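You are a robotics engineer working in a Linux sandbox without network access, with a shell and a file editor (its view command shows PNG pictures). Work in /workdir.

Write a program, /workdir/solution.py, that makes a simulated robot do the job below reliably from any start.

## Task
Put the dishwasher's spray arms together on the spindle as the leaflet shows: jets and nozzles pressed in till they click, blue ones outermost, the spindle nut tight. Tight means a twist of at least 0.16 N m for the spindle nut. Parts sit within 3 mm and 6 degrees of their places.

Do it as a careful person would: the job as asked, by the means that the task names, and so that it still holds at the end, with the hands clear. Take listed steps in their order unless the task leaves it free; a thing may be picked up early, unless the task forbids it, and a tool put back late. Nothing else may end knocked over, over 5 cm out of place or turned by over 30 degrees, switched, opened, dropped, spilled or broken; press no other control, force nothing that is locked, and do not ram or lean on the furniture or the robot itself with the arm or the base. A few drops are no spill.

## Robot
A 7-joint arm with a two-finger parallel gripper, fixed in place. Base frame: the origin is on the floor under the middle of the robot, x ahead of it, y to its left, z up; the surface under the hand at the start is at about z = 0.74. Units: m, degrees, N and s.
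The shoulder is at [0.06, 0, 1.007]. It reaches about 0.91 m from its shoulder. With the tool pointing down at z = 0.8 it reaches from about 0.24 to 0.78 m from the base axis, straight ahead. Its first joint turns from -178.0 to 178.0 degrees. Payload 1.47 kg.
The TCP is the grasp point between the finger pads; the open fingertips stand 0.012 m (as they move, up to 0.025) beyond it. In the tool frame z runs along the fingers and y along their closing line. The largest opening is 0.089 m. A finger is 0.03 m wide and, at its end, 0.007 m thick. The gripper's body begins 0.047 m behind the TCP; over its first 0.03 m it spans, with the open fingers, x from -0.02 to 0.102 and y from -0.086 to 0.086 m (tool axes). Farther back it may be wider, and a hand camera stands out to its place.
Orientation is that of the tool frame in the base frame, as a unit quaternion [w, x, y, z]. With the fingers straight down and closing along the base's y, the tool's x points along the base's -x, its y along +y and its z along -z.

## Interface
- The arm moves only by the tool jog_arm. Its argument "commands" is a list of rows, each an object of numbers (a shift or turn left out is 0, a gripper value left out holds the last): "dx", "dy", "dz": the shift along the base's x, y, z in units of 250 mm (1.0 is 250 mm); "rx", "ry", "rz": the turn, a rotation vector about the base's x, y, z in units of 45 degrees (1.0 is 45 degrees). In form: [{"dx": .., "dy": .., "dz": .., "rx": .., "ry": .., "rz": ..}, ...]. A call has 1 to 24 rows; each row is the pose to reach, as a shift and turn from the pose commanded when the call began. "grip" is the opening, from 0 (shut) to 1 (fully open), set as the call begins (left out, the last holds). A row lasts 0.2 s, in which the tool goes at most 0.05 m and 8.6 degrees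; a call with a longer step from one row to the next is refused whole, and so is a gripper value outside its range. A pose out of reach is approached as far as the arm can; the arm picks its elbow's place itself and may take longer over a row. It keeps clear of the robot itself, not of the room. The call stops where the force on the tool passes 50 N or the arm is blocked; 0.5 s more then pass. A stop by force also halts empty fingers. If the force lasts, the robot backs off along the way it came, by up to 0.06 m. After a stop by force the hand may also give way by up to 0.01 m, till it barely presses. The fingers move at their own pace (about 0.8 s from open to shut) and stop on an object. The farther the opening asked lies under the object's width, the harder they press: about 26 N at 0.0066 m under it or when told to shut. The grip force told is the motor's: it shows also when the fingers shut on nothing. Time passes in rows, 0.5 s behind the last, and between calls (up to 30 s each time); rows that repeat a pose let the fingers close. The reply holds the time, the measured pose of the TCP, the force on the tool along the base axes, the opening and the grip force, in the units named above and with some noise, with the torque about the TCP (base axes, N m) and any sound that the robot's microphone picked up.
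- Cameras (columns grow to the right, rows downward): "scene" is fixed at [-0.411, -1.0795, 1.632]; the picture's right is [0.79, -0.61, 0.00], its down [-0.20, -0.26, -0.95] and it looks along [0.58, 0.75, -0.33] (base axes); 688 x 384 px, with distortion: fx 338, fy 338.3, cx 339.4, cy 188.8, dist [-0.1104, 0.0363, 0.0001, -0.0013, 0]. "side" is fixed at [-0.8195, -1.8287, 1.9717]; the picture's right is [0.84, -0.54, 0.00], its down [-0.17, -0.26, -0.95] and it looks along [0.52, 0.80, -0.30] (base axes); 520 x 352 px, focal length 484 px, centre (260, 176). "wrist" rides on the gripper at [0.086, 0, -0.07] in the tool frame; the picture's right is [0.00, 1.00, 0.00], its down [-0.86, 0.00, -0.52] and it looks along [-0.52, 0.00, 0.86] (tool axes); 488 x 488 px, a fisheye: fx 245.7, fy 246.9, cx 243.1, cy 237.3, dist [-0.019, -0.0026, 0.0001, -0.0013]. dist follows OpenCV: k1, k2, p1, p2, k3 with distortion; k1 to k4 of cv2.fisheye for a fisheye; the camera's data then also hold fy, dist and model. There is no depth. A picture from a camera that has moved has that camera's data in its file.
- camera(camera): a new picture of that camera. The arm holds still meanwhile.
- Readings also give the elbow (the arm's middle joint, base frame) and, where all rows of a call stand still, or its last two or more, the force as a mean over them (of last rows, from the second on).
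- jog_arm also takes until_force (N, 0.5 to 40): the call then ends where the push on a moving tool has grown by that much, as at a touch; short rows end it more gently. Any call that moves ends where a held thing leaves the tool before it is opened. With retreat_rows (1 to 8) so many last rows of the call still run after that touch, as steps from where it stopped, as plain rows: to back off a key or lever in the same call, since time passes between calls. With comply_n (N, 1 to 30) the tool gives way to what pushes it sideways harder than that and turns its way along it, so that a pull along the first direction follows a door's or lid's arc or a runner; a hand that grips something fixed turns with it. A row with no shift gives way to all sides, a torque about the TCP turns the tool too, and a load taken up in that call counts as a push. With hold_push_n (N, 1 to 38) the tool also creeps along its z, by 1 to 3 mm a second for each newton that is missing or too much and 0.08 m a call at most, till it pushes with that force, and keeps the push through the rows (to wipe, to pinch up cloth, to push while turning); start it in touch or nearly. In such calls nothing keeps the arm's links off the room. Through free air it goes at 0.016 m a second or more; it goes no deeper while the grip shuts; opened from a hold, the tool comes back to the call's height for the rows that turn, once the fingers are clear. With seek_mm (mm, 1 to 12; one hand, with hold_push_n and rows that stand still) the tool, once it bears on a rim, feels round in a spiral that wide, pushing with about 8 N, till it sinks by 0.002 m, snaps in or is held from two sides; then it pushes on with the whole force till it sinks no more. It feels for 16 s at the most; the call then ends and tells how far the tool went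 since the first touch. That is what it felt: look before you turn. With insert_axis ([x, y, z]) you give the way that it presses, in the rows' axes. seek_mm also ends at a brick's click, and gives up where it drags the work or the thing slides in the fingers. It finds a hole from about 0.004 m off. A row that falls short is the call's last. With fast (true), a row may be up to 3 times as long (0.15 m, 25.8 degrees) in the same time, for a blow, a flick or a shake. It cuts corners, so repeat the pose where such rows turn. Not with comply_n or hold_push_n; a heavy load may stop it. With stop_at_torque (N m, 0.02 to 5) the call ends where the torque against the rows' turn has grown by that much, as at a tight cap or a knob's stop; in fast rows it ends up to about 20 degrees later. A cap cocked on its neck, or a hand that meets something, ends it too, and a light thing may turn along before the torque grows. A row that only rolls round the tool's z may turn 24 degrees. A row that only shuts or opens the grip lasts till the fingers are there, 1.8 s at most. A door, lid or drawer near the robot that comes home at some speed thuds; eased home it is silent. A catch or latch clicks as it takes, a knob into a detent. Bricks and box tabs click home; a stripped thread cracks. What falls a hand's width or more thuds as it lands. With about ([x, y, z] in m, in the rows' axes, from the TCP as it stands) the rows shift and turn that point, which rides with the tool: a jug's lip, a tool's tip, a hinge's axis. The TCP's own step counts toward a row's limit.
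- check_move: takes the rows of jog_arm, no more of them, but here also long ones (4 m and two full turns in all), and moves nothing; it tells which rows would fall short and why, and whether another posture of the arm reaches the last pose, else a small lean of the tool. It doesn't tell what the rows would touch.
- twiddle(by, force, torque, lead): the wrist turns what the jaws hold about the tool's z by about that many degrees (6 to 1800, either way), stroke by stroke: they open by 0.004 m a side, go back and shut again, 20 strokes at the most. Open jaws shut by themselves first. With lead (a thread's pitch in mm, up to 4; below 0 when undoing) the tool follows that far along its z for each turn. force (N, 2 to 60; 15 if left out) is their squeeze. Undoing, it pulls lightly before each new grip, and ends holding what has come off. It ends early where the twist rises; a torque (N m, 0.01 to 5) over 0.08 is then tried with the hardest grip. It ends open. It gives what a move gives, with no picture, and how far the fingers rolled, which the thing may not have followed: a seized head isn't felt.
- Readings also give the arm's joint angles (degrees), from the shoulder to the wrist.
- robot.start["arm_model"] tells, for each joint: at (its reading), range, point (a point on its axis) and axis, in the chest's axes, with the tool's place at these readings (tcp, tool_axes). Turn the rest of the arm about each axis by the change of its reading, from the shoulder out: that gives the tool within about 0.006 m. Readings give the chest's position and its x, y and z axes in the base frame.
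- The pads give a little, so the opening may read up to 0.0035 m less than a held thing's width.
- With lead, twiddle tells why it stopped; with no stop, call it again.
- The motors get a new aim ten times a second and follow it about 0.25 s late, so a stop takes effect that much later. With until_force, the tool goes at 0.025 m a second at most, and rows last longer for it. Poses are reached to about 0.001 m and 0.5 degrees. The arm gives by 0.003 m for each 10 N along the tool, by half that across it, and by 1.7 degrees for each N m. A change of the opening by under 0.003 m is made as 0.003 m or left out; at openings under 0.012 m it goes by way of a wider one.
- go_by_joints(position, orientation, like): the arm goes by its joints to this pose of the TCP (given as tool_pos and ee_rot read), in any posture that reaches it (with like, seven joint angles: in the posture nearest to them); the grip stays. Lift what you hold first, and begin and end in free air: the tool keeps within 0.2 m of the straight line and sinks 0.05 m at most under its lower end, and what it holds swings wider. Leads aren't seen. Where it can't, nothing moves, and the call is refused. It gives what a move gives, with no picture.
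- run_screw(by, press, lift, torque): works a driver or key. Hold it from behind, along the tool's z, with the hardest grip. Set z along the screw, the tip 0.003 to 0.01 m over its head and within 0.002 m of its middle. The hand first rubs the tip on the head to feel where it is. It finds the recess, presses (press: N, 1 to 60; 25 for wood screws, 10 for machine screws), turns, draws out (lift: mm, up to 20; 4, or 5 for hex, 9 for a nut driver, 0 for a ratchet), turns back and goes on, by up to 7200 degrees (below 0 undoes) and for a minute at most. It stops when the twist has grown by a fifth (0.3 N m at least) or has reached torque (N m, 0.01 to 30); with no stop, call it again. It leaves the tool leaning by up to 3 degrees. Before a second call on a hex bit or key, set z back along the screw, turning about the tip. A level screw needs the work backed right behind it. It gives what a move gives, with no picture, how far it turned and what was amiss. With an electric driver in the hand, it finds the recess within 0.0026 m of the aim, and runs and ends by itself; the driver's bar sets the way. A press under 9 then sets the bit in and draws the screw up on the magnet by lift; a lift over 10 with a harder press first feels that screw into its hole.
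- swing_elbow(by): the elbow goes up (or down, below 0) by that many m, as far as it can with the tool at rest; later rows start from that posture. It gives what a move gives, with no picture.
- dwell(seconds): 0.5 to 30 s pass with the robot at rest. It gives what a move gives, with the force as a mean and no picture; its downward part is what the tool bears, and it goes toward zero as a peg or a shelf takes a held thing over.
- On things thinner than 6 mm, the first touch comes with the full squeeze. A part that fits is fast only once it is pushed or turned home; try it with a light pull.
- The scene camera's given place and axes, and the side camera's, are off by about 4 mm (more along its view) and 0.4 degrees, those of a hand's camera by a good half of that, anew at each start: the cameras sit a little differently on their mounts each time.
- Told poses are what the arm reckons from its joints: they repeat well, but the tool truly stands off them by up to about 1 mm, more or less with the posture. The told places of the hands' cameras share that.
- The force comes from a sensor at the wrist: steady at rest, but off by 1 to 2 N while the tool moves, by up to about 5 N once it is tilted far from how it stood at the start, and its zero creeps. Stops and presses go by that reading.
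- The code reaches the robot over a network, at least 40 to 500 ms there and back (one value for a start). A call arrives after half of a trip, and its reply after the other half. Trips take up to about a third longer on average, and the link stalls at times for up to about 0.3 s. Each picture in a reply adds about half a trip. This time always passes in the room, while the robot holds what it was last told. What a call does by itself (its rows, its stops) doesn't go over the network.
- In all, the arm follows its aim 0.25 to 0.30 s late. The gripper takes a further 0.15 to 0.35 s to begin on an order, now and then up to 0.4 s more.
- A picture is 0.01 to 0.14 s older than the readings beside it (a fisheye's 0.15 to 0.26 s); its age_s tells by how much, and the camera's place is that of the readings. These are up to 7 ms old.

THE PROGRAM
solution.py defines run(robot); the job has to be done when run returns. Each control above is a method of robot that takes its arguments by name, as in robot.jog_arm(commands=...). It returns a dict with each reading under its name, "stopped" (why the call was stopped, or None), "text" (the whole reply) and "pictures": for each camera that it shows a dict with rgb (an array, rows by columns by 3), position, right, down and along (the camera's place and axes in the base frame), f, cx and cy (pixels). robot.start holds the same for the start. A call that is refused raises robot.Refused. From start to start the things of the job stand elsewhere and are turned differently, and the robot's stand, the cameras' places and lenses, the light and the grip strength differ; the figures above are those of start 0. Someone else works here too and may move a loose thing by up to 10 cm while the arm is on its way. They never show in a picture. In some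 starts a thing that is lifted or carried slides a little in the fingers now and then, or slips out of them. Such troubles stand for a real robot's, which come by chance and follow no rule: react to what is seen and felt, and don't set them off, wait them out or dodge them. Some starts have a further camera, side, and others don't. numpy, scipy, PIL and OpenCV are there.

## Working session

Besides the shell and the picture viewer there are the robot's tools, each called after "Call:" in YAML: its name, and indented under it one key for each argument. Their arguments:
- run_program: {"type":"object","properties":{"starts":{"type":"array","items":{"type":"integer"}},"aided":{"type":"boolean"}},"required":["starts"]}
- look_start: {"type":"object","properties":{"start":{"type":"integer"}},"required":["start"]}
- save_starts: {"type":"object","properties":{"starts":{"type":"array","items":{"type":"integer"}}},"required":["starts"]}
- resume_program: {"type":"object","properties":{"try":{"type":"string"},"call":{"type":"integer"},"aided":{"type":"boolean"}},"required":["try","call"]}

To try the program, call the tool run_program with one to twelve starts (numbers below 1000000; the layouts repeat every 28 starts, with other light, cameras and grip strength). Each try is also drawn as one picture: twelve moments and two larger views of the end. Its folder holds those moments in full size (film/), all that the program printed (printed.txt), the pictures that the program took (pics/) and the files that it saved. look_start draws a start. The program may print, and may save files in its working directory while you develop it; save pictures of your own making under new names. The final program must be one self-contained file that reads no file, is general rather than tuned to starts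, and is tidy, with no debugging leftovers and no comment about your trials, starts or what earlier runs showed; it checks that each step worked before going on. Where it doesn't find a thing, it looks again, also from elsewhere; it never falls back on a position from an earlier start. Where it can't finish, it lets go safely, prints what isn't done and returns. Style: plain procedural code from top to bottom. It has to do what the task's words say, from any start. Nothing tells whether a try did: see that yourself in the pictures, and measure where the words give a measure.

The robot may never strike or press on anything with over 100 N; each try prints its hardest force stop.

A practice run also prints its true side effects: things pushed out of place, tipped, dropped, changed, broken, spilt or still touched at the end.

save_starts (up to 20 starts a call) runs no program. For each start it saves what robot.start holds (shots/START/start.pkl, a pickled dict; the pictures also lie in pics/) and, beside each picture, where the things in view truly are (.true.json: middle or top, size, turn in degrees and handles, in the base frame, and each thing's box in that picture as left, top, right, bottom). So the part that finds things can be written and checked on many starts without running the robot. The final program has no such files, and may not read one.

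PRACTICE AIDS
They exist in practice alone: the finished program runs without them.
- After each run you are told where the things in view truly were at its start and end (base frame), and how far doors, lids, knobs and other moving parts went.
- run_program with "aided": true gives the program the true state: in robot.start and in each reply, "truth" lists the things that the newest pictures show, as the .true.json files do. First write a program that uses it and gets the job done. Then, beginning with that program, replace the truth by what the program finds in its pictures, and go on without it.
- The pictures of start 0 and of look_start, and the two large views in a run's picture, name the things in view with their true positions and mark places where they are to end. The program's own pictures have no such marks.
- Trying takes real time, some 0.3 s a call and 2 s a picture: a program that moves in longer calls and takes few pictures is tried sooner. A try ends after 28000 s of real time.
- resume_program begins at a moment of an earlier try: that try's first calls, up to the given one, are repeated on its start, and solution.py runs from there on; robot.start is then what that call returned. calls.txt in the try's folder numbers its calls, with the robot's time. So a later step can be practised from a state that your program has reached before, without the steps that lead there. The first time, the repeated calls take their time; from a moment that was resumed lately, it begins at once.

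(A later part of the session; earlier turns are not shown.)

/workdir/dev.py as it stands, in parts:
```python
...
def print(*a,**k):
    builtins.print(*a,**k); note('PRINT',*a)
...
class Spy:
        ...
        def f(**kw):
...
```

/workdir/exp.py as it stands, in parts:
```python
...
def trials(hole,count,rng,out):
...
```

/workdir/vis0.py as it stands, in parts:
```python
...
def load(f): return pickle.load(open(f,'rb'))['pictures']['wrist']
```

Call:
run_program:
  starts: [13,15,17,18,19,20,21,22,23,24,25,26]
  aided: true

```text
start 13: the program ran to its end; ended at 870 s after 476 calls; force stops 0; side effects: none; picture: runs/025_start13/film.png
truly, at the start (base frame, m): bearing ring middle [0.495, -0.356, 0.745], turned 117.0 degrees; wide wash arm middle [0.557, -0.124, 0.752], turned -95.0 degrees; spacer sleeve middle [0.645, -0.217, 0.752], turned 161.0 degrees; narrow rinse arm middle [0.776, -0.099, 0.749], turned -87.0 degrees; blue drive jet middle [0.626, -0.055, 0.749], turned -12.0 degrees; grey wash jet middle [0.557, 0.104, 0.749], turned 148.0 degrees; grey wash jet middle [0.43, -0.122, 0.749], turned -88.0 degrees; grey wash jet middle [0.448, -0.002, 0.749], turned -86.0 degrees; grey wash jet middle [0.468, 0.147, 0.749], turned -38.0 degrees; blue drive jet middle [0.628, 0.235, 0.749], turned -92.0 degrees; brass rinse nozzle middle [0.471, 0.258, 0.747], turned -149.0 degrees; brass rinse nozzle middle [0.694, 0.012, 0.747], turned -108.0 degrees; spindle nut middle [0.688, -0.312, 0.749], turned 69.0 degrees; red knob middle [0.55, 0.385, 0.754], turned -90.0 degrees
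truly, at the end (base frame, m): bearing ring middle [0.65, -0.105, 0.78], turned 154.0 degrees; wide wash arm middle [0.65, -0.105, 0.797], turned -90.0 degrees; spacer sleeve middle [0.65, -0.104, 0.821], turned -177.0 degrees; narrow rinse arm middle [0.65, -0.105, 0.842], turned -125.0 degrees; grey wash jet middle [0.43, -0.122, 0.749], turned -88.0 degrees; brass rinse nozzle middle [0.5, -0.265, 0.747], turned -180.0 degrees; spindle nut middle [0.688, -0.312, 0.749], turned 69.0 degrees; spray arm leaflet middle [0.91, -0.075, 0.873], turned -90.0 degrees
the nozzle does not click

start 15: the program ran to its end; ended at 630 s after 312 calls; force stops 0; side effects: none; picture: runs/025_start15/film.png
truly, at the start (base frame, m): bearing ring middle [0.692, -0.274, 0.745], turned 93.0 degrees; wide wash arm middle [0.451, -0.166, 0.752], turned -97.0 degrees; spacer sleeve middle [0.538, -0.256, 0.752], turned -138.0 degrees; narrow rinse arm middle [0.763, -0.183, 0.749], turned 83.0 degrees; blue drive jet middle [0.603, 0.012, 0.749], turned -167.0 degrees; grey wash jet middle [0.701, -0.16, 0.751], turned -39.0 degrees; grey wash jet middle [0.648, -0.026, 0.749], turned -42.0 degrees; blue drive jet middle [0.589, -0.235, 0.749], turned 159.0 degrees; brass rinse nozzle middle [0.562, -0.19, 0.747], turned -58.0 degrees; brass rinse nozzle middle [0.48, 0.118, 0.747], turned 60.0 degrees; brass rinse nozzle middle [0.613, -0.088, 0.747], turned 95.0 degrees; brass rinse nozzle middle [0.494, 0.06, 0.747], turned -102.0 degrees; spindle nut middle [0.704, -0.484, 0.749], turned -87.0 degrees
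truly, at the end (base frame, m): bearing ring middle [0.65, -0.155, 0.78], turned 139.0 degrees; wide wash arm middle [0.65, -0.155, 0.797], turned -92.0 degrees; narrow rinse arm middle [0.65, -0.155, 0.842], turned 61.0 degrees; blue drive jet middle [0.603, 0.012, 0.749], turned -167.0 degrees; grey wash jet middle [0.755, 0.193, 0.749], turned -77.0 degrees; grey wash jet middle [0.479, 0.201, 0.749], turned -120.0 degrees; brass rinse nozzle middle [0.589, -0.264, 0.849], turned -115.0 degrees; brass rinse nozzle middle [0.711, -0.046, 0.854], turned 121.0 degrees; spindle nut middle [0.704, -0.484, 0.749], turned -87.0 degrees; spray arm leaflet middle [0.914, -0.155, 0.873], turned -90.0 degrees
a pose is out of reach

start 17: the program ran to its end; ended at 933 s after 475 calls; force stops 0; side effects: none; picture: runs/025_start17/film.png
truly, at the start (base frame, m): bearing ring middle [0.547, -0.215, 0.745], turned -31.0 degrees; wide wash arm middle [0.438, -0.027, 0.752], turned 179.0 degrees; spacer sleeve middle [0.459, -0.101, 0.752], turned -118.0 degrees; narrow rinse arm middle [0.723, -0.112, 0.749], turned 65.0 degrees; blue drive jet middle [0.592, -0.088, 0.749], turned 104.0 degrees; grey wash jet middle [0.608, 0.267, 0.749], turned -22.0 degrees; grey wash jet middle [0.651, 0.281, 0.749], turned 108.0 degrees; grey wash jet middle [0.52, 0.041, 0.749], turned -69.0 degrees; blue drive jet middle [0.527, -0.157, 0.749], turned 25.0 degrees; brass rinse nozzle middle [0.592, 0.068, 0.747], turned -84.0 degrees; brass rinse nozzle middle [0.585, 0.233, 0.747], turned -1.0 degrees; spindle nut middle [0.571, -0.391, 0.749], turned -153.0 degrees
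truly, at the end (base frame, m): bearing ring middle [0.65, -0.105, 0.78], turned 8.0 degrees; wide wash arm middle [0.651, -0.105, 0.797], turned -89.0 degrees; spacer sleeve middle [0.65, -0.105, 0.821], turned -109.0 degrees; narrow rinse arm middle [0.65, -0.105, 0.842], turned 75.0 degrees; blue drive jet middle [0.592, -0.088, 0.749], turned 104.0 degrees; grey wash jet middle [0.437, 0.116, 0.749], turned -146.0 degrees; grey wash jet middle [0.52, 0.041, 0.749], turned -69.0 degrees; blue drive jet middle [0.527, -0.157, 0.749], turned 25.0 degrees; brass rinse nozzle middle [0.617, -0.228, 0.853], turned -1.0 degrees; spindle nut middle [0.571, -0.391, 0.749], turned -153.0 degrees; axle rod middle [0.503, -0.735, 0.757], turned -90.0 degrees
ring: the ring is no longer where it was
the nozzle does not click

start 18: the program ran to its end; ended at 1255 s after 562 calls; force stops 0; side effects: none; picture: runs/025_start18/film.png
truly, at the start (base frame, m): bearing ring middle [0.482, -0.417, 0.745], turned 179.0 degrees; wide wash arm middle [0.485, -0.21, 0.752], turned 153.0 degrees; spacer sleeve middle [0.722, -0.288, 0.752], turned -15.0 degrees; narrow rinse arm middle [0.731, -0.066, 0.749], turned -88.0 degrees; blue drive jet middle [0.639, -0.016, 0.749], turned 31.0 degrees; grey wash jet middle [0.658, 0.056, 0.749], turned 17.0 degrees; grey wash jet middle [0.444, 0.08, 0.749], turned -86.0 degrees; grey wash jet middle [0.509, 0.147, 0.749], turned 127.0 degrees; grey wash jet middle [0.484, 0.251, 0.749], turned 120.0 degrees; blue drive jet middle [0.739, 0.274, 0.749], turned 138.0 degrees; brass rinse nozzle middle [0.588, -0.017, 0.747], turned 35.0 degrees; brass rinse nozzle middle [0.378, 0.128, 0.747], turned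 -160.0 degrees; brass rinse nozzle middle [0.71, -0.074, 0.747], turned -1.0 degrees; brass rinse nozzle middle [0.553, 0.031, 0.747], turned -49.0 degrees; spindle nut middle [0.619, -0.436, 0.749], turned -9.0 degrees; red knob middle [0.55, 0.385, 0.754], turned -90.0 degrees
truly, at the end (base frame, m): wide wash arm middle [0.65, -0.105, 0.797], turned 89.0 degrees; narrow rinse arm middle [0.65, -0.105, 0.842], turned -120.0 degrees; blue drive jet middle [0.5, -0.028, 0.749], turned -90.0 degrees; grey wash jet middle [0.503, -0.107, 0.749], turned -60.0 degrees; grey wash jet middle [0.444, 0.08, 0.749], turned -86.0 degrees; grey wash jet middle [0.443, 0.177, 0.749], turned 39.0 degrees; brass rinse nozzle middle [0.452, -0.327, 0.748], turned -24.0 degrees; brass rinse nozzle middle [0.378, 0.128, 0.747], turned -160.0 degrees; brass rinse nozzle middle [0.501, -0.325, 0.747], turned 1.0 degrees; brass rinse nozzle middle [0.433, -0.105, 0.748], turned -49.0 degrees; spindle nut middle [0.619, -0.436, 0.749], turned -9.0 degrees; axle rod middle [0.503, -0.735, 0.757], turned -90.0 degrees
wide arm: there is no clear way
wide arm: there is no clear way
the nozzle does not click
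the nozzle is no longer where it was

start 19: the program ran to its end; ended at 1097 s after 510 calls; force stops 0; side effects: none; picture: runs/025_start19/film.png
truly, at the start (base frame, m): bearing ring middle [0.771, -0.288, 0.745], turned -25.0 degrees; wide wash arm middle [0.533, -0.077, 0.752], turned -90.0 degrees; spacer sleeve middle [0.689, -0.192, 0.752], turned 170.0 degrees; narrow rinse arm middle [0.775, 0.012, 0.749], turned -95.0 degrees; blue drive jet middle [0.558, 0.201, 0.749], turned -173.0 degrees; grey wash jet middle [0.424, 0.041, 0.749], turned 27.0 degrees; grey wash jet middle [0.719, 0.095, 0.749], turned 156.0 degrees; grey wash jet middle [0.549, 0.142, 0.749], turned -117.0 degrees; blue drive jet middle [0.58, 0.084, 0.749], turned -37.0 degrees; brass rinse nozzle middle [0.421, 0.14, 0.747], turned 46.0 degrees; brass rinse nozzle middle [0.737, 0.373, 0.747], turned -17.0 degrees; brass rinse nozzle middle [0.385, 0.093, 0.747], turned -45.0 degrees; spindle nut middle [0.659, -0.118, 0.749], turned 91.0 degrees
truly, at the end (base frame, m): bearing ring middle [0.651, -0.005, 0.78], turned 29.0 degrees; wide wash arm middle [0.65, -0.005, 0.797], turned -90.0 degrees; spacer sleeve middle [0.65, -0.005, 0.821], turned -175.0 degrees; narrow rinse arm middle [0.65, -0.005, 0.842], turned -117.0 degrees; grey wash jet middle [0.424, 0.041, 0.749], turned 27.0 degrees; grey wash jet middle [0.549, 0.142, 0.749], turned -117.0 degrees; blue drive jet middle [0.58, 0.084, 0.749], turned -37.0 degrees; brass rinse nozzle middle [0.501, -0.045, 0.747], turned -30.0 degrees; spindle nut middle [0.439, -0.105, 0.749], turned 91.0 degrees; spray arm leaflet middle [0.914, -0.005, 0.873], turned -90.0 degrees
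ring: the ring is no longer where it was

start 20: the program ran to its end; ended at 628 s after 351 calls; force stops 0; side effects: none; picture: runs/025_start20/film.png
truly, at the start (base frame, m): bearing ring middle [0.683, -0.37, 0.745], turned -170.0 degrees; wide wash arm middle [0.443, -0.178, 0.752], turned 57.0 degrees; spacer sleeve middle [0.651, -0.27, 0.752], turned -109.0 degrees; narrow rinse arm middle [0.75, -0.014, 0.749], turned -81.0 degrees; blue drive jet middle [0.396, 0.085, 0.749], turned 138.0 degrees; grey wash jet middle [0.603, 0.119, 0.749], turned 82.0 degrees; grey wash jet middle [0.451, 0.214, 0.749], turned -51.0 degrees; grey wash jet middle [0.681, 0.151, 0.749], turned -104.0 degrees; grey wash jet middle [0.542, 0.049, 0.749], turned 95.0 degrees; blue drive jet middle [0.709, 0.39, 0.749], turned -69.0 degrees; brass rinse nozzle middle [0.588, 0.052, 0.747], turned 179.0 degrees; brass rinse nozzle middle [0.516, 0.25, 0.747], turned 161.0 degrees; brass rinse nozzle middle [0.526, 0.111, 0.747], turned 162.0 degrees; brass rinse nozzle middle [0.761, 0.376, 0.747], turned 70.0 degrees; spindle nut middle [0.637, -0.089, 0.749], turned 137.0 degrees
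truly, at the end (base frame, m): bearing ring middle [0.65, -0.006, 0.78], turned -109.0 degrees; wide wash arm middle [0.65, -0.006, 0.797], turned 88.0 degrees; spacer sleeve middle [0.65, -0.005, 0.821], turned -82.0 degrees; narrow rinse arm middle [0.65, -0.005, 0.843], turned -126.0 degrees; blue drive jet middle [0.396, 0.085, 0.749], turned 138.0 degrees; grey wash jet middle [0.603, 0.119, 0.749], turned 82.0 degrees; grey wash jet middle [0.451, 0.214, 0.749], turned -51.0 degrees; grey wash jet middle [0.467, 0.052, 0.749], turned -30.0 degrees; grey wash jet middle [0.542, 0.049, 0.749], turned 95.0 degrees; brass rinse nozzle middle [0.588, 0.052, 0.747], turned 179.0 degrees; brass rinse nozzle middle [0.46, 0.295, 0.747], turned 163.0 degrees; spindle nut middle [0.44, -0.025, 0.749], turned 137.0 degrees; axle rod middle [0.504, -0.635, 0.757], turned -90.0 degrees
ring: the ring is no longer where it was
the narrow arm could not be taken

start 21: the program ran to its end; ended at 927 s after 534 calls; force stops 0; side effects: none; picture: runs/025_start21/film.png
truly, at the start (base frame, m): bearing ring middle [0.445, -0.389, 0.745], turned -172.0 degrees; wide wash arm middle [0.514, -0.191, 0.752], turned -91.0 degrees; spacer sleeve middle [0.627, -0.358, 0.752], turned 150.0 degrees; narrow rinse arm middle [0.74, -0.12, 0.749], turned -88.0 degrees; blue drive jet middle [0.511, 0.193, 0.749], turned -36.0 degrees; grey wash jet middle [0.59, -0.007, 0.749], turned -163.0 degrees; grey wash jet middle [0.465, 0.041, 0.749], turned 96.0 degrees; grey wash jet middle [0.796, 0.191, 0.749], turned 43.0 degrees; grey wash jet middle [0.507, 0.141, 0.749], turned 53.0 degrees; blue drive jet middle [0.644, 0.258, 0.749], turned 100.0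 degrees; brass rinse nozzle middle [0.419, -0.121, 0.747], turned 177.0 degrees; brass rinse nozzle middle [0.578, -0.108, 0.747], turned 93.0 degrees; brass rinse nozzle middle [0.66, -0.02, 0.747], turned -101.0 degrees; brass rinse nozzle middle [0.67, 0.051, 0.747], turned 67.0 degrees; spindle nut middle [0.589, -0.269, 0.749], turned -137.0 degrees
truly, at the end (base frame, m): bearing ring middle [0.651, -0.155, 0.78], turned -136.0 degrees; wide wash arm middle [0.651, -0.155, 0.797], turned -88.0 degrees; spacer sleeve middle [0.65, -0.155, 0.821], turned -175.0 degrees; narrow rinse arm middle [0.65, -0.154, 0.842], turned -117.0 degrees; blue drive jet middle [0.511, 0.193, 0.749], turned -36.0 degrees; grey wash jet middle [0.59, -0.007, 0.749], turned -163.0 degrees; grey wash jet middle [0.465, 0.041, 0.749], turned 96.0 degrees; grey wash jet middle [0.796, 0.191, 0.749], turned 43.0 degrees; grey wash jet middle [0.507, 0.141, 0.749], turned 53.0 degrees; blue drive jet middle [0.644, 0.258, 0.749], turned 100.0 degrees; brass rinse nozzle middle [0.589, -0.264, 0.853], turned -116.0 degrees; brass rinse nozzle middle [0.578, -0.108, 0.747], turned 93.0 degrees; brass rinse nozzle middle [0.707, -0.044, 0.85], turned 120.0 degrees; brass rinse nozzle middle [0.67, 0.051, 0.747], turned 67.0 degrees; spindle nut middle [0.418, -0.274, 0.749], turned -136.0 degrees; axle rod middle [0.503, -0.785, 0.757], turned -90.0 degrees
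ring: the ring is no longer where it was
the nozzle does not click

start 22: the program crashed; ended at 498 s after 277 calls; force stops 0; side effects: sa nozzle1 is still touched; picture: runs/025_start22/film.png
truly, at the start (base frame, m): bearing ring middle [0.464, -0.217, 0.745], turned -53.0 degrees; wide wash arm middle [0.536, -0.09, 0.752], turned -91.0 degrees; spacer sleeve middle [0.645, -0.283, 0.752], turned 1.0 degrees; narrow rinse arm middle [0.721, -0.164, 0.749], turned -92.0 degrees; blue drive jet middle [0.465, -0.057, 0.749], turned 93.0 degrees; grey wash jet middle [0.526, 0.256, 0.749], turned -8.0 degrees; grey wash jet middle [0.79, 0.19, 0.749], turned -43.0 degrees; grey wash jet middle [0.601, -0.073, 0.749], turned -118.0 degrees; grey wash jet middle [0.679, 0.265, 0.749], turned 162.0 degrees; blue drive jet middle [0.653, 0.037, 0.749], turned 159.0 degrees; brass rinse nozzle middle [0.426, 0.161, 0.747], turned -142.0 degrees; brass rinse nozzle middle [0.481, -0.133, 0.747], turned -86.0 degrees; brass rinse nozzle middle [0.673, -0.013, 0.747], turned -136.0 degrees; brass rinse nozzle middle [0.395, -0.084, 0.747], turned -150.0 degrees; spindle nut middle [0.645, -0.354, 0.749], turned 140.0 degrees; red knob middle [0.55, 0.385, 0.754], turned -90.0 degrees
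truly, at the end (base frame, m): bearing ring middle [0.65, -0.106, 0.78], turned -18.0 degrees; wide wash arm middle [0.65, -0.106, 0.797], turned -91.0 degrees; spacer sleeve middle [0.65, -0.106, 0.821], turned 37.0 degrees; narrow rinse arm middle [0.65, -0.105, 0.842], turned -121.0 degrees; blue drive jet middle [0.465, -0.057, 0.749], turned 93.0 degrees; grey wash jet middle [0.601, -0.073, 0.749], turned -118.0 degrees; brass rinse nozzle middle [0.716, 0.001, 0.874], turned 86.0 degrees; brass rinse nozzle middle [0.443, 0.012, 0.748], turned -60.0 degrees; brass rinse nozzle middle [0.395, -0.084, 0.747], turned -150.0 degrees; spindle nut middle [0.645, -0.354, 0.749], turned 140.0 degrees; spray arm leaflet middle [0.895, -0.11, 0.873], turned -88.0 degrees; red knob middle [0.55, 0.385, 0.754], turned -90.0 degrees; swivel spout middle [0.73, 0.427, 0.755], turned -90.0 degrees
Traceback (most recent call last):
  File "solution.py", line 1623, in run
    note('cwd',os.getcwd()); _run(Spy(robot))
                             ~~~~^^^^^^^^^^^^
  File "solution.py", line 1680, in _run
    if trials(hole,count,rng,out): break
       ~~~~~~^^^^^^^^^^^^^^^^^^^^
  File "solution.py", line 1641, in trials
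    if hand_gap(p,R,hand_balls(0.015),[WORLD['fixed']['table']])<0.002 or arm_gap(best_posture(p,R,solids(),joints(),1/10)[0],solids())<0.01:
                                                                          ~~~~~~~^^^^^^^^^^^^^^^^^^^^^^^^^^^^^^^^^^^^^^^^^^^^^^^^^^^^^^
  File "solution.py", line 123, in arm_gap
    return clearance(forward(q)[2], np.array([50, 45, 45, 55, 55, 55, 60, 70]) * MM, among)
                     ~~~~~~~^^^
  File "solution.py", line 83, in forward
    upper = rot(2, q[..., 0]) @ rot(1, q[..., 1]) @ rot(2, q[..., 2])
                   ~^^^^^^^^
TypeError: 'NoneType' object is not subscriptable

start 23: the program crashed; ended at 280 s after 130 calls; force stops 0; side effects: none; picture: runs/025_start23/film.png
truly, at the start (base frame, m): bearing ring middle [0.646, -0.311, 0.745], turned -175.0 degrees; wide wash arm middle [0.433, 0.105, 0.752], turned 3.0 degrees; spacer sleeve middle [0.607, -0.251, 0.752], turned 14.0 degrees; narrow rinse arm middle [0.745, -0.106, 0.749], turned 103.0 degrees; blue drive jet middle [0.593, 0.345, 0.749], turned 175.0 degrees; grey wash jet middle [0.593, -0.115, 0.749], turned 91.0 degrees; grey wash jet middle [0.432, 0.164, 0.749], turned 67.0 degrees; grey wash jet middle [0.542, 0.306, 0.749], turned -111.0 degrees; blue drive jet middle [0.754, 0.124, 0.749], turned 62.0 degrees; brass rinse nozzle middle [0.866, 0.184, 0.747], turned 67.0 degrees; brass rinse nozzle middle [0.709, 0.355, 0.747], turned -69.0 degrees; brass rinse nozzle middle [0.453, 0.212, 0.747], turned -168.0 degrees; brass rinse nozzle middle [0.594, 0.028, 0.747], turned -118.0 degrees; spindle nut middle [0.634, -0.373, 0.749], turned -138.0 degrees
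truly, at the end (base frame, m): bearing ring middle [0.651, -0.055, 0.78], turned -119.0 degrees; wide wash arm middle [0.433, 0.105, 0.752], turned 3.0 degrees; spacer sleeve middle [0.607, -0.251, 0.752], turned 14.0 degrees; narrow rinse arm middle [0.745, -0.106, 0.749], turned 103.0 degrees; blue drive jet middle [0.593, 0.345, 0.749], turned 175.0 degrees; grey wash jet middle [0.593, -0.115, 0.749], turned 91.0 degrees; grey wash jet middle [0.69, 0.297, 0.749], turned 7.0 degrees; grey wash jet middle [0.432, 0.164, 0.749], turned 67.0 degrees; grey wash jet middle [0.542, 0.306, 0.749], turned -111.0 degrees; blue drive jet middle [0.754, 0.124, 0.749], turned 62.0 degrees; brass rinse nozzle middle [0.866, 0.184, 0.747], turned 67.0 degrees; brass rinse nozzle middle [0.709, 0.355, 0.747], turned -69.0 degrees; brass rinse nozzle middle [0.453, 0.212, 0.747], turned -168.0 degrees; brass rinse nozzle middle [0.594, 0.028, 0.747], turned -118.0 degrees; spindle nut middle [0.634, -0.373, 0.749], turned -138.0 degrees; spray arm leaflet middle [0.914, -0.055, 0.873], turned -90.0 degrees
wide arm: the hand cannot get at the nozzle
wide arm: the hand cannot get at the nozzle
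wide arm: the hand cannot get at the nozzle
wide arm: the hand cannot get at the nozzle
wide arm: the hand cannot get at the nozzle
Traceback (most recent call last):
  File "solution.py", line 1623, in run
    note('cwd',os.getcwd()); _run(Spy(robot))
                             ~~~~^^^^^^^^^^^^
  File "solution.py", line 1680, in _run
    if trials(hole,count,rng,out): break
       ~~~~~~^^^^^^^^^^^^^^^^^^^^
  File "solution.py", line 1632, in trials
    fetch(kind, seat_in_arm(arm, hole)); view=carry(seat_in_arm(arm, hole))
                ~~~~~~~~~~~^^^^^^^^^^^
  File "solution.py", line 1159, in seat_in_arm
    sizes, outward = ARMS[arm['kind']], arm['R'][:, 0] * np.sign(hole[0])
                          ~~~^^^^^^^^
TypeError: 'NoneType' object is not subscriptable

start 24: the program ran to its end; ended at 782 s after 378 calls; force stops 0; side effects: none; picture: runs/025_start24/film.png
truly, at the start (base frame, m): bearing ring middle [0.467, -0.416, 0.745], turned -154.0 degrees; wide wash arm middle [0.429, -0.262, 0.752], turned -5.0 degrees; spacer sleeve middle [0.426, -0.18, 0.752], turned -12.0 degrees; narrow rinse arm middle [0.719, -0.217, 0.749], turned -115.0 degrees; blue drive jet middle [0.651, -0.003, 0.749], turned 39.0 degrees; grey wash jet middle [0.536, -0.156, 0.749], turned -30.0 degrees; grey wash jet middle [0.418, -0.086, 0.749], turned -94.0 degrees; grey wash jet middle [0.473, 0.185, 0.749], turned -126.0 degrees; grey wash jet middle [0.725, 0.007, 0.749], turned -125.0 degrees; blue drive jet middle [0.604, -0.068, 0.749], turned 28.0 degrees; brass rinse nozzle middle [0.66, 0.2, 0.747], turned 109.0 degrees; brass rinse nozzle middle [0.42, -0.031, 0.747], turned -131.0 degrees; brass rinse nozzle middle [0.554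, -0.101, 0.747], turned 22.0 degrees; brass rinse nozzle middle [0.443, 0.086, 0.747], turned -100.0 degrees; spindle nut middle [0.717, -0.412, 0.749], turned -24.0 degrees
truly, at the end (base frame, m): bearing ring middle [0.65, -0.155, 0.78], turned -108.0 degrees; wide wash arm middle [0.65, -0.156, 0.797], turned 89.0 degrees; spacer sleeve middle [0.65, -0.156, 0.821], turned -5.0 degrees; narrow rinse arm middle [0.65, -0.155, 0.844], turned -130.0 degrees; blue drive jet middle [0.499, 0.002, 0.749], turned -90.0 degrees; grey wash jet middle [0.536, -0.156, 0.749], turned -30.0 degrees; grey wash jet middle [0.418, -0.086, 0.749], turned -94.0 degrees; grey wash jet middle [0.725, 0.007, 0.749], turned -125.0 degrees; blue drive jet middle [0.604, -0.068, 0.749], turned 28.0 degrees; brass rinse nozzle middle [0.42, -0.031, 0.747], turned -131.0 degrees; brass rinse nozzle middle [0.443, 0.086, 0.747], turned -100.0 degrees; spindle nut middle [0.717, -0.412, 0.749], turned -24.0 degrees; axle rod middle [0.503, -0.785, 0.757], turned -90.0 degrees
wide arm: there is no clear way
spacer: the spacer is no longer where it was
the nozzle does not click
the narrow arm could not be taken

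start 25: the program ran to its end; ended at 862 s after 409 calls; force stops 0; side effects: none; picture: runs/025_start25/film.png
truly, at the start (base frame, m): bearing ring middle [0.726, -0.446, 0.745], turned -50.0 degrees; wide wash arm middle [0.489, 0.087, 0.752], turned 0.0 degrees; spacer sleeve middle [0.506, -0.32, 0.752], turned -65.0 degrees; narrow rinse arm middle [0.718, -0.159, 0.749], turned -104.0 degrees; blue drive jet middle [0.779, 0.15, 0.749], turned -67.0 degrees; grey wash jet middle [0.509, 0.172, 0.749], turned 131.0 degrees; grey wash jet middle [0.475, 0.283, 0.749], turned -6.0 degrees; grey wash jet middle [0.515, -0.009, 0.749], turned -96.0 degrees; grey wash jet middle [0.756, 0.059, 0.749], turned -173.0 degrees; blue drive jet middle [0.483, -0.157, 0.749], turned -38.0 degrees; brass rinse nozzle middle [0.556, -0.02, 0.747], turned -12.0 degrees; brass rinse nozzle middle [0.677, 0.347, 0.747], turned -71.0 degrees; brass rinse nozzle middle [0.446, 0.213, 0.747], turned -76.0 degrees; spindle nut middle [0.571, -0.271, 0.749], turned 16.0 degrees; red knob middle [0.55, 0.435, 0.754], turned -90.0 degrees
truly, at the end (base frame, m): bearing ring middle [0.65, -0.055, 0.78], turned 20.0 degrees; wide wash arm middle [0.65, -0.055, 0.797], turned -91.0 degrees; spacer sleeve middle [0.65, -0.055, 0.821], turned -26.0 degrees; narrow rinse arm middle [0.65, -0.055, 0.843], turned -121.0 degrees; blue drive jet middle [0.483, -0.157, 0.749], turned -38.0 degrees; brass rinse nozzle middle [0.479, -0.235, 0.747], turned 150.0 degrees; brass rinse nozzle middle [0.499, -0.316, 0.748], turned 150.0 degrees; spindle nut middle [0.571, -0.271, 0.749], turned 16.0 degrees; axle rod middle [0.503, -0.685, 0.757], turned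 -90.0 degrees; clear cover middle [0.707, -0.675, 0.755], turned -90.0 degrees
narrow arm: the hand met something on its way down to the narrow arm

start 26: the program ran to its end; ended at 688 s after 394 calls; force stops 0; side effects: none; picture: runs/025_start26/film.png
truly, at the start (base frame, m): bearing ring middle [0.553, -0.237, 0.745], turned 21.0 degrees; wide wash arm middle [0.449, -0.273, 0.752], turned 99.0 degrees; spacer sleeve middle [0.618, -0.354, 0.752], turned -9.0 degrees; narrow rinse arm middle [0.79, -0.056, 0.749], turned -90.0 degrees; blue drive jet middle [0.429, -0.009, 0.749], turned 9.0 degrees; grey wash jet middle [0.628, -0.29, 0.749], turned -52.0 degrees; grey wash jet middle [0.342, -0.01, 0.749], turned 0.0 degrees; grey wash jet middle [0.62, 0.208, 0.749], turned -81.0 degrees; brass rinse nozzle middle [0.596, -0.017, 0.748], turned -5.0 degrees; brass rinse nozzle middle [0.534, -0.185, 0.747], turned 166.0 degrees; spindle nut middle [0.608, -0.593, 0.749], turned 106.0 degrees
truly, at the end (base frame, m): bearing ring middle [0.65, -0.205, 0.78], turned 45.0 degrees; wide wash arm middle [0.65, -0.205, 0.797], turned 91.0 degrees; spacer sleeve middle [0.65, -0.205, 0.821], turned 64.0 degrees; narrow rinse arm middle [0.649, -0.205, 0.843], turned -121.0 degrees; blue drive jet middle [0.429, -0.009, 0.749], turned 9.0 degrees; grey wash jet middle [0.342, -0.01, 0.749], turned 0.0 degrees; grey wash jet middle [0.846, 0.091, 0.749], turned 163.0 degrees; grey wash jet middle [0.62, 0.208, 0.749], turned -81.0 degrees; brass rinse nozzle middle [0.586, -0.312, 0.843], turned -131.0 degrees; brass rinse nozzle middle [0.462, 0.075, 0.748], turned 1.0 degrees; brass rinse nozzle middle [0.534, -0.185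, 0.747], turned 166.0 degrees; spindle nut middle [0.608, -0.593, 0.749], turned 106.0 degrees; spray arm leaflet middle [0.914, -0.205, 0.873], turned -90.0 degrees
the narrow arm is not to be seen on the spindle
```

```bash
cd /workdir && cat > tmp/t44.py <<'E'
import pickle,glob,numpy as np,sys
np.set_printoptions(precision=1,suppress=True,linewidth=200)
T=[dict(r,run=f.split('/')[1]) for f in sorted(glob.glob(f'runs/{sys.argv[1]}_*/trials.pkl')) for r in pickle.load(open(f,'rb'))]
print(len(T))
for lead in (-4,4,0):
  for share in (0,0.3,1):
    S=[r for r in T if r['lead']==lead and r['share']==share]
    if not S: continue
    print('== lead',lead,'share',share,len(S))
    if lead==0: print(np.sort([r['hC'] for r in S])); continue
    m=np.array([r['missC'] for r in S]); print(' missR',np.percentile(m[:,0],[5,25,50,75,95]),'missT',np.percentile(np.abs(m[:,1]),[50,75,90,95]),'hC',np.percentile([r['hC'] for r in S],[5,25,50,75,95]))
    for r in sorted([r for r in S if 'hD' in r],key=lambda r:abs(r['missC'][1])):
        print('  %.1f/%.1f:%.0f%s'%(*r['missC'],r['h0']-r['hD'],'>%.0f'%(r['h0']-r['hE']) if 'hE' in r else ''),end='')
    print()
E
python3 tmp/t44.py 025
```

```text
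175
== lead -4 share 0.3 28
 missR [-6.2 -5.6 -4.5 -4.3 -4. ] missT [0.5 1.5 2.7 3.8] hC [ 7.4  9.1 10.3 12.  13.2]
  -4.6/-0.0:2>8  -4.2/-0.1:0>5  -5.3/0.1:1>5  -4.3/-0.1:0>5  -4.3/-0.1:1>4  -4.5/0.2:1>5  -3.9/-0.3:0>5  -5.6/0.3:2>10  -4.4/-0.3:0>6  -4.0/-0.4:1>4  -4.3/-0.4:3  -5.8/-0.4:0>4  -4.9/0.5:1>5  -4.0/0.5:1>5  -4.4/-0.6:0>4  -6.1/-0.6:0>5  -4.3/-0.7:1>2  -4.3/0.8:0>4  -6.2/-1.0:0>4  -1.9/1.4:0>5  -6.3/-1.5:1>6  -4.1/1.5:1>2  -5.4/-1.5:1>5  -4.4/1.8:1>5  -5.8/-2.3:0>5
== lead -4 share 1 32
 missR [-6.9 -6.4 -5.6 -4.4  1. ] missT [0.5 1.5 2.6 2.8] hC [ 3.5  8.5 10.  12.  13.1]
  -3.9/0.1:1>3  -6.9/-0.1:0>4  -5.9/-0.1:3>9  -5.7/0.1:1>6  -5.5/-0.2:0>8  -6.9/-0.2:1>4  -6.4/0.2:2>9  -5.1/-0.3:0>5  -4.9/0.3:1>8  -6.5/-0.3:2>10  -5.2/0.4:0>4  -4.5/0.4:2>8  -4.1/0.4:0>5  -6.0/-0.5:1>9  -6.4/-0.5:0>4  -5.4/0.5:2>8  -5.4/-0.5:2>9  -6.4/-0.5:1>6  -6.5/-0.6:2>9  -5.8/-0.8:1>6  -6.8/-0.9:0>5  -5.6/-1.3:1>11  -3.4/1.3:0>9  -6.2/-1.3:1>5  -0.3/1.8:0>4  -5.7/-2.0:0>6  -2.0/2.2:1>2  -7.2/-2.5:1>4  2.6/2.6:0>1  -4.9/-2.7:2>5
== lead 4 share 0.3 35
 missR [1.9 3.  3.4 4.1 4.8] missT [0.6 0.9 1.3 1.5] hC [ 6.4  9.7 10.7 11.5 13.5]
  3.3/-0.0:1>4  3.5/0.0:2>3  3.0/-0.1:1>4  3.7/0.1:1>5  4.1/-0.1:2>9  4.4/0.1:2>5  3.2/0.1:0>5  4.1/-0.2:1>2  2.5/-0.2:1>4  3.3/-0.4:0>6  3.0/-0.4:1>6  3.8/0.4:1>6  4.3/0.4:1>5  1.7/-0.4:1>3  4.8/0.5:2>3  3.7/-0.5:1>7  3.3/-0.5:1>5  3.4/-0.6:0>4  3.3/-0.6:1>5  4.5/-0.6:1>5  3.6/-0.7:1>4  3.0/-0.7:1>1  3.5/-0.8:2>7  3.3/0.8:2>1  4.9/0.8:1>5  2.8/-0.8:2>6  4.2/1.0:1>5  3.5/1.1:1>5  2.0/-1.2:0>4  2.7/1.2:0>6  2.0/-1.3:0>4  5.1/1.3:1>1  2.9/-1.4:1>4  4.1/-1.6:1>3
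== lead 4 share 1 43
 missR [1.3 1.7 2.3 3.8 8.4] missT [0.8 1.4 3.8 5.7] hC [ 3.3  7.5  9.9 11.5 12.8]
  1.4/-0.0:0>5  2.4/0.0:1>3  1.9/-0.0:1>5  3.5/0.1:1>1  5.4/0.1:2>5  1.6/-0.2:0>4  1.5/0.2:1>8  1.4/-0.2:1>5  1.5/-0.3:0>2  1.9/0.4:1>4  1.6/0.5:1>2  2.3/0.6:1>3  2.3/-0.6:1>3  2.3/-0.6:1>3  3.5/0.7:1>5  2.8/0.7:0>2  3.2/0.7:1>5  3.7/0.7:1>2  1.7/-0.7:0>6  1.5/-0.8:1>4  1.7/-0.8:1>5  3.2/0.8:1>2  5.0/0.9:1>3  1.6/-0.9:0>3  2.3/0.9:1>6  2.3/1.0:1>3  2.9/1.0:1>2  3.7/1.0:1>5  4.4/1.1:1>5  4.0/1.2:1>5  4.7/1.4:1>8  1.8/-1.4:1>2  4.5/1.4:1>3  3.8/2.1:1>2  8.7/2.2:1>3  8.8/2.8:1>3
== lead 0 share 0 37
[-2.6  1.1  4.5  5.3  5.4  6.2  6.5  7.2  7.4  7.5  7.6  7.8  7.8  8.3  9.2  9.3 10.  10.  10.2 10.4 10.4 10.5 10.6 10.8 11.1 11.1 11.3 11.3 11.3 11.5 11.6 11.6 11.6 11.7 11.7 13.2 13.6]
```

```bash
cd /workdir && grep -h -B14 "TRIAL" runs/025_start21/log.txt | sed -n 1,75p | grep -v "true-est\|PIC" | sed 's/trials<_run<run//; s/line<trials<_run/line/; s/, .insert_axis.: \[0, 0, -1\]//; s/; the commanded pose is now the measured one//' | cut -c1-330
```

```text
    tip [-6.14  0.41  0.53]
212 367s push_down<trials<_run {'hold_push_n': 5} [708.3 -31.7 861.9] e F[0.2, 0.4, 3.0] w14.8  
213 370s push_down<trials<_run {'hold_push_n': 5} [711.5 -27.2 859.5] e F[-0.2, -0.6, 2.1] w14.8  
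    held nozzle [0.67 0.7  0.37 0.33 0.4  0.37 0.29 0.27 0.4  0.17 0.14 0.25] [-0.05  0.06 -0.04] [ 0.   -0.1   0.19] at [-16.01   0.02  18.06] [100.     0.12  -0.68]
    arm narrow arm 0.76 [-0.36  1.21  0.64] 59.20 [-5.58 -0.95]
    tip [-2.28  0.37 -0.74]
215 388s  {'hold_push_n': 8, 'seek_mm': 3} [714.8 -29.7 851.7] e F[0.9, 0.1, 7.1] w14.8  ['the tool went since the first touch: [0.0033, -0.0022, -0.0062]']
    held nozzle [0.56 0.61 0.37 0.32 0.33 0.41 0.42 0.36 0.45 0.45 0.27 0.25] [ 0.33 -0.06  0.35] [-0.    0.59 -0.11] at [-15.68  -0.05  18.41] [99.99 -0.08 -1.7 ]
    arm narrow arm 0.77 [-1.27 -0.87  1.55] 56.99 [-6.74 -0.53]
    tip [ 0.11  0.45 -6.04]
    TRIAL 0.12 -4 1.00 3 [-6.41  0.21] 11.98 10.71 8.79 1.56 False
--
223 395s push_down<trials<_run {'hold_push_n': 5} [718.5 -28.2 860.6] e F[0.5, 0.2, 4.1] w14.8  
224 397s push_down<trials<_run {'hold_push_n': 5} [717.  -29.  859.9] e F[2.9, 3.6, 5.1] w14.8  
    held nozzle [0.72 0.72 0.34 0.26 0.34 0.35 0.22 0.29 0.32 0.33 0.27 0.26] [0.06 0.05 0.07] [0.   0.24 0.08] at [-15.57  -0.06  18.54] [99.94 -0.06 -3.58]
    arm narrow arm 0.77 [-0.96 -0.98  1.45] 57.02 [-6.45 -0.9 ]
    tip [ 3.32 -0.24  0.23]
226 408s  {'hold_push_n': 8, 'seek_mm': 3} [716.1 -32.7 856.2] e F[0.8, 0.7, 3.3] w14.8 stopped in row 2: it sank and bears again, or is held from two sides ['the tool went since the first touch: [-0.0008, -0.0037, -0.0038]']
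    held nozzle [0.63 0.63 0.35 0.21 0.39 0.35 0.33 0.33 0.35 0.34 0.31 0.22] [0.12 0.06 0.13] [-0.   -0.33 -0.09] at [-15.45  -0.    18.67] [99.95 -0.21 -3.  ]
    arm narrow arm 0.50 [-0.24 -0.15  1.08] 57.44 [-4.75 -0.22]
    arm narrow arm 0.50 [-0.24 -0.15  1.08] 57.44 [-4.75 -0.22]
    tip [-1.72 -1.09 -7.26]
    TRIAL 0.12 4 0.30 6 [ 4.54 -0.6 ] 13.59 12.49 11.64 7.62 False
--
    tip [-5.32  0.03 -0.07]
233 415s push_down<trials<_run {'hold_push_n': 5} [714.6 -35.9 862.2] e F[0.6, 0.5, 3.2] w14.8  
234 418s push_down<trials<_run {'hold_push_n': 5} [716.7 -34.4 860.8] e F[-1.8, -2.1, 4.9] w14.8  
    held nozzle [0.7  0.69 0.34 0.32 0.45 0.29 0.29 0.29 0.39 0.27 0.26 0.24] [0.01 0.08 0.01] [-0.01 -0.04 -0.22] at [-15.45   0.15  18.65] [99.96 -1.09 -2.69]
    arm narrow arm 0.72 [-1.13 -0.53  1.32] 56.32 [-6.19 -0.39]
    tip [-3.18 -0.27  0.2 ]
236 426s  {'hold_push_n': 8, 'seek_mm': 3} [717.6 -33.2 856.3] e F[-0.1, 0.5, 3.2] w14.8 stopped in row 2: it sank and bears again, or is held from two sides ['the tool went since the first touch: [0.0007, 0.0014, -0.0047]']
    held nozzle [0.62 0.62 0.32 0.26 0.38 0.38 0.28 0.25 0.33 0.25 0.24 0.21] [ 0.06 -0.11  0.04] [0.01 0.07 0.26] at [-15.39   0.04  18.69] [99.96 -0.64 -2.81]
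    arm narrow arm 0.76 [-1.14 -1.09  1.6 ] 56.07 [-6.17 -0.37]
    tip [-0.47  0.12 -4.28]
    TRIAL 0.12 -4 0.30 3 [-5.26  0.07] 8.51 7.43 6.36 2.07 False
238 427s line  [717.6 -33.8 887.7] e[ 0.  -0.6 -1.6] F[0.3, 0.5, -0.5] w14.8  
    held nozzle [0.76 0.76 0.36 0.29 0.36 0.35 0.29 0.26 0.38 0.29 0.17 0.24] [ 0.05 -0.08  0.07] [0.01 0.34 0.15] at [-15.34  -0.04  18.77] [99.94 -0.38 -3.4 ]
    arm narrow arm 0.51 [ 0.68  0.29 -0.12] 54.81 [-0.76  0.09]
    arm narrow arm 0.51 [ 0.68  0.29 -0.12] 54.81 [-0.76  0.09]
240 429s line  [724.3 -30.  873.9] e[-0.5 -0.5 -1.9] F[0.2, 0.3, -0.6] w14.8  
241 430s line  [725.4 -29.4 875.8] e[0.6 0.1 0. ] F[0.3, 0.5, -0.6] w14.8  
242 433s line {'until_force': 6} [725.8 -29.7 860.4] e[ 1.  -0.2 19.7] F[0.3, 0.6, 2.1] w14.8 stopped in row 9: touch; the commanded pose now lies on the row's line, as far along as the tool got 
    held nozzle [0.72 0.72 0.39 0.23 0.3  0.35 0.31 0.31 0.33 0.27 0.24 0.25] [-0.08  0.01 -0.11] [-0.   -0.55 -0.05] at [-15.42  -0.03  18.66] [99.97 -0.48 -2.45]
    arm narrow arm 0.77 [-1.14 -1.19  1.38] 55.74 [-5.49 -0.69]
    tip [ 5.23 -3.99 -0.01]
    TRIAL 0.12 4 1.00 6 [ 5.29 -3.9 ] 12.15 - - - False
--
    tip [-5.44 -1.59 -0.08]
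250 440s push_down<trials<_run {'hold_push_n': 5} [716.5 -38.  862. ] e F[0.4, 0.7, 3.8] w14.8  
251 443s push_down<trials<_run {'hold_push_n': 5} [718.5 -36.2 861. ] e F[-1.7, -1.9, 4.5] w14.8  
    held nozzle [0.73 0.74 0.35 0.31 0.48 0.37 0.28 0.24 0.39 0.24 0.21 0.2 ] [-0.03  0.06 -0.05] [-0.01 -0.26 -0.35] at [-15.41   0.07  18.63] [99.96 -0.96 -2.53]
    arm narrow arm 0.77 [-1.11 -0.81  1.24] 55.95 [-6.02 -0.74]
    tip [-3.15 -1.88  0.03]
253 455s  {'hold_push_n': 8, 'seek_mm': 3} [716.  -33.9 856.5] e F[-0.1, 0.4, 3.3] w14.4 stopped in row 2: it sank and bears again, or is held from two sides ['the tool went since the first touch: [-0.0028, 0.0023, -0.0046]']
    held nozzle [0.64 0.63 0.32 0.32 0.39 0.38 0.37 0.3  0.53 0.39 0.17 0.19] [0.27 0.03 0.32] [-0.   -0.56  0.06] at [-15.15   0.1   18.95] [99.98 -0.86 -1.55]
```

```bash
cd /workdir && cat > tmp/t45.py <<'E'
import re,glob,numpy as np,sys,pickle
np.set_printoptions(precision=1,suppress=True,linewidth=200)
T=[]
for f in sorted(glob.glob(f'runs/{sys.argv[1]}_*/trials.pkl')):
    recs=pickle.load(open(f,'rb')); tips={}; last=None; arms={}
    for l in open(f.replace('trials.pkl','log.txt')):
        if ' PIC ' in l: last=int(l.split()[0])
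        if l.startswith('    tip'): tips[last]=np.array(l.split('[')[1].split(']')[0].split(),float)
        if l.startswith('    arm narrow'): arms[last]=float(l.split(']')[1].split()[0])
    for r in recs:
        r['run']=f.split('/')[1][4:]
        for k in 'CDE':
            if k in r: r['t'+k]=tips[r[k]]*[np.sign(r['hole']),np.sign(r['hole']),1]; r['a'+k]=arms[r[k]]
        T.append(r)
if __name__=='__main__':
  print('direct',np.sort([r['tC'][2] for r in T if r['lead']==0]))
  for lead in (-4,4):
    for share in (0.3,1):
        S=[r for r in T if r['lead']==lead and r['share']==share]
        print('==',lead,share,len(S),'kicks',np.sort([abs(r['aC']-r['head']) for r in S])[-8:])
        for r in sorted([r for r in S if 'E' in r],key=lambda r:r['tE'][2])[::-1][:12]:
            print(r['run'],r['C'],'C',r['tC'],'D',r['tD'],'E',r['tE'],'sink %.1f'%(r['h0']-r['hE']),'held' if 'two sides' in r['text'] else '',re.findall(r'stopped: (.{0,60})',r['text']) if 'two sides' not in r['text'] else '')
E
python3 tmp/t45.py 025
```

```text
direct [-9.2 -8.4 -7.7 -5.  -4.1 -2.9 -2.6 -2.5 -2.3 -2.2 -2.1 -2.1 -1.5 -1.4 -1.4 -1.1 -1.  -0.4 -0.2  0.1  0.1  0.2  0.3  0.6  0.8  0.8  1.1  1.3  1.3  1.4  1.4  1.6  1.7  1.8  1.8  2.   3.3]
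== -4 0.3 28 kicks [0.8 0.8 1.  1.  1.1 1.5 1.6 1.7]
start26 224 C [-4.3 -0.6  0. ] D [-2.3 -0.2 -0.2] E [ 0.5  0.4 -1.7] sink 2.1 held 
start25 227 C [-3.7  0.6  1.9] D [-1.3  0.5  2.1] E [ 1.8  0.1 -2.4] sink 5.3 held 
start17 279 C [-5.4 -0.1  1.7] D [-2.3 -0.3  1.4] E [ 0.   0.7 -2.5] sink 5.2  []
start25 175 C [-4.2 -0.2  0.6] D [-2.2 -0.2  0.8] E [ 1.5  0.  -3. ] sink 3.7 held 
start15 149 C [-5.7 -0.8  1.2] D [-0.  -1.4  0.8] E [ 2.   2.2 -3.1] sink 5.7 held 
start19 477 C [-5.5 -2.1  0.7] D [-2.6 -1.5  0.6] E [-0.4  0.1 -3.2] sink 5.2 held 
start17 269 C [-4.6  1.1 -1.1] D [-2.3 -0.7 -2.2] E [ 0.1  0.5 -3.2] sink 1.8 held 
start13 251 C [-5.8 -0.5  1.1] D [-1.6  0.1  1.6] E [ 0.1 -0.4 -3.6] sink 4.4 held 
start26 361 C [-4.5 -0.4 -0.6] D [-3.2  0.1  0.2] E [ 0.4  0.4 -3.6] sink 4.0 held 
start26 270 C [-6.1 -0.4 -0.6] D [-3.4 -0.4 -0.8] E [-1.9  1.  -3.8] sink 4.1 held 
start21 249 C [-5.4 -1.6 -0.1] D [-3.1 -1.9  0. ] E [-1.6 -0.7 -3.9] sink 4.7 held 
start15 236 C [-4.3  0.4  1.1] D [-0.3  0.7 -0.4] E [-0.1  0.7 -4. ] sink 6.2 held 
== -4 1 32 kicks [0.7 0.7 0.7 0.7 0.8 1.  1.1 1.3]
start13 398 C [-5.7  0.2  1.3] D [ 1.7  1.  -0.1] E [1.8 1.  0.5] sink 3.7  []
start13 379 C [-5.8 -0.3  0.7] D [ 0.4  0.8 -0.2] E [ 0.4  1.1 -0. ] sink 3.6  []
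start21 471 C [-4.3 -1.8  4. ] D [ 0.2 -0.6  3.5] E [ 3.4  1.2 -0.8] sink 4.0 held 
start26 292 C [-5.1 -0.1 -1.4] D [-5.1 -0.2 -1. ] E [-3.8 -1.9 -1.8] sink 3.1  []
start21 364 C [-4.5 -1.1  2.3] D [-1.3 -0.5  2.5] E [-3.2  0.1 -2.1] sink 4.9 held 
start25 205 C [-4.3  0.5  2. ] D [-1.1  0.6  2.1] E [ 1.6  0.1 -2.9] sink 5.5 held 
start25 195 C [-5.7  0.2  1.9] D [-0.9  0.3  2.1] E [ 1.2  0.1 -3. ] sink 6.2 held 
start15 177 C [-5.3 -1.3  1.3] D [-0.7 -1.2  0.9] E [-0.2  0.8 -3.6] sink 5.9 held 
start13 241 C [-6.  -0.1  1.6] D [-1.   0.1  1.3] E [ 0.4  0.3 -3.6] sink 5.2 held 
start26 234 C [-6.6 -0.   0.5] D [-3.   0.6  1.1] E [-1.1  1.2 -4.3] sink 4.5 held 
start26 260 C [-5.4  0.4 -0.3] D [-3.7  0.9  0.1] E [-0.5  1.4 -4.9] sink 4.4 held 
start15 187 C [-5.7  0.1  1.1] D [-0.3  0.4 -0.2] E [-0.   0.5 -5.1] sink 9.4  []
== 4 0.3 35 kicks [0.6 0.6 0.6 0.7 0.8 0.8 1.2 5.7]
start13 432 C [ 2.6 -0.1  1.5] D [ 2.1 -0.1  1.3] E [-6.  -1.   1.7] sink 3.0  []
start18 464 C [4.  0.9 1.1] D [3.5 0.8 0.5] E [5.8 0.7 1.6] sink 0.6 held 
start13 461 C [ 2.9 -1.   1.5] D [ 2.  -0.9  1.4] E [ 4.9 -8.5  1.1] sink 3.8  []
start13 339 C [ 4.3 -0.2  0.3] D [ 2.2 -0.1 -0.1] E [4.  0.9 0.8] sink 1.9  []
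start21 491 C [ 4.2 -0.4  4. ] D [ 4.3 -0.5  4.2] E [ 3.3 -0.6  0.2] sink 3.6  []
start13 368 C [ 3.6 -0.7 -0.1] D [ 0.2  0.6 -0.5] E [ 1.4  1.4 -0.4] sink 4.1  []
start17 298 C [ 3.5 -0.8  1.6] D [ 3.3 -0.8  1.4] E [-1.4 -0.  -1.6] sink 4.2  []
start26 303 C [ 3.5  0.3 -1.5] D [ 1.6  0.5 -1.9] E [ 2.5 -0.6 -1.8] sink 2.9  []
start17 350 C [ 1.1 -1.2 -2.1] D [ 1.9 -0.8 -1. ] E [ 2.7 -1.2 -1.8] sink 1.3  []
start19 420 C [ 3.2 -0.1 -0.2] D [ 1.7 -0.4 -1.2] E [ 1.1 -0.9 -2.1] sink 3.7  []
start18 393 C [ 3.3  0.4 -2.7] D [ 3.8  0.4 -2.4] E [ 4.8  4.2 -2.4] sink 1.2  []
start26 314 C [3.9 0.1 0.4] D [ 2.1  0.3 -1. ] E [ 2.4 -1.1 -3.1] sink 3.3  []
== 4 1 43 kicks [0.7 0.9 1.1 1.3 2.5 2.9 3.6 4.8]
start13 443 C [ 2.2 -0.1  1.1] D [ 2.  -0.1  0.6] E [-0.5 -5.5  1. ] sink 2.0  []
start13 350 C [2.2 0.4 0.5] D [2.2 0.5 0.2] E [4.1 1.  0.4] sink 4.0  []
start18 479 C [ 2.5 -0.7  1.4] D [ 2.4 -0.7  0.9] E [ 4.9 -0.6  0.4] sink 3.4  []
start18 490 C [2.7 0.6 0.5] D [2.6 0.9 0.5] E [ 9.2  1.1 -0.2] sink 2.8  []
start25 379 C [ 2.  -0.1 -0.5] D [ 2.   0.1 -0.3] E [ 4.6  0.4 -0.3] sink 2.9  []
start19 352 C [ 2.1 -0.9 -0.5] D [ 2.3 -0.9 -0.6] E [ 1.9 -0.5 -0.8] sink 2.7  []
start22 248 C [ 3.1  0.3 -0.7] D [ 1.8  0.6 -0.7] E [ 1.8  0.5 -0.9] sink 2.1  []
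start18 501 C [2.4 1.  0.1] D [ 2.3  1.  -0.2] E [ 3.5  0.3 -1.2] sink 3.4  []
start26 281 C [ 1.8  0.5 -2. ] D [ 1.1  0.3 -2. ] E [ 2.3 -0.  -1.3] sink 1.9  []
start17 339 C [ 2.  -1.4  0.3] D [ 1.5 -1.8 -1.9] E [ 3.7 -1.5 -2. ] sink 2.1  []
start18 301 C [ 2.2  0.3 -1.2] D [ 2.6  0.3 -1.7] E [ 1.4  0.1 -2.2] sink 1.6  []
start25 390 C [ 2.1 -0.7 -0.3] D [ 1.9 -0.7 -0.3] E [ 0.8 -0.6 -2.2] sink 3.0  []
```

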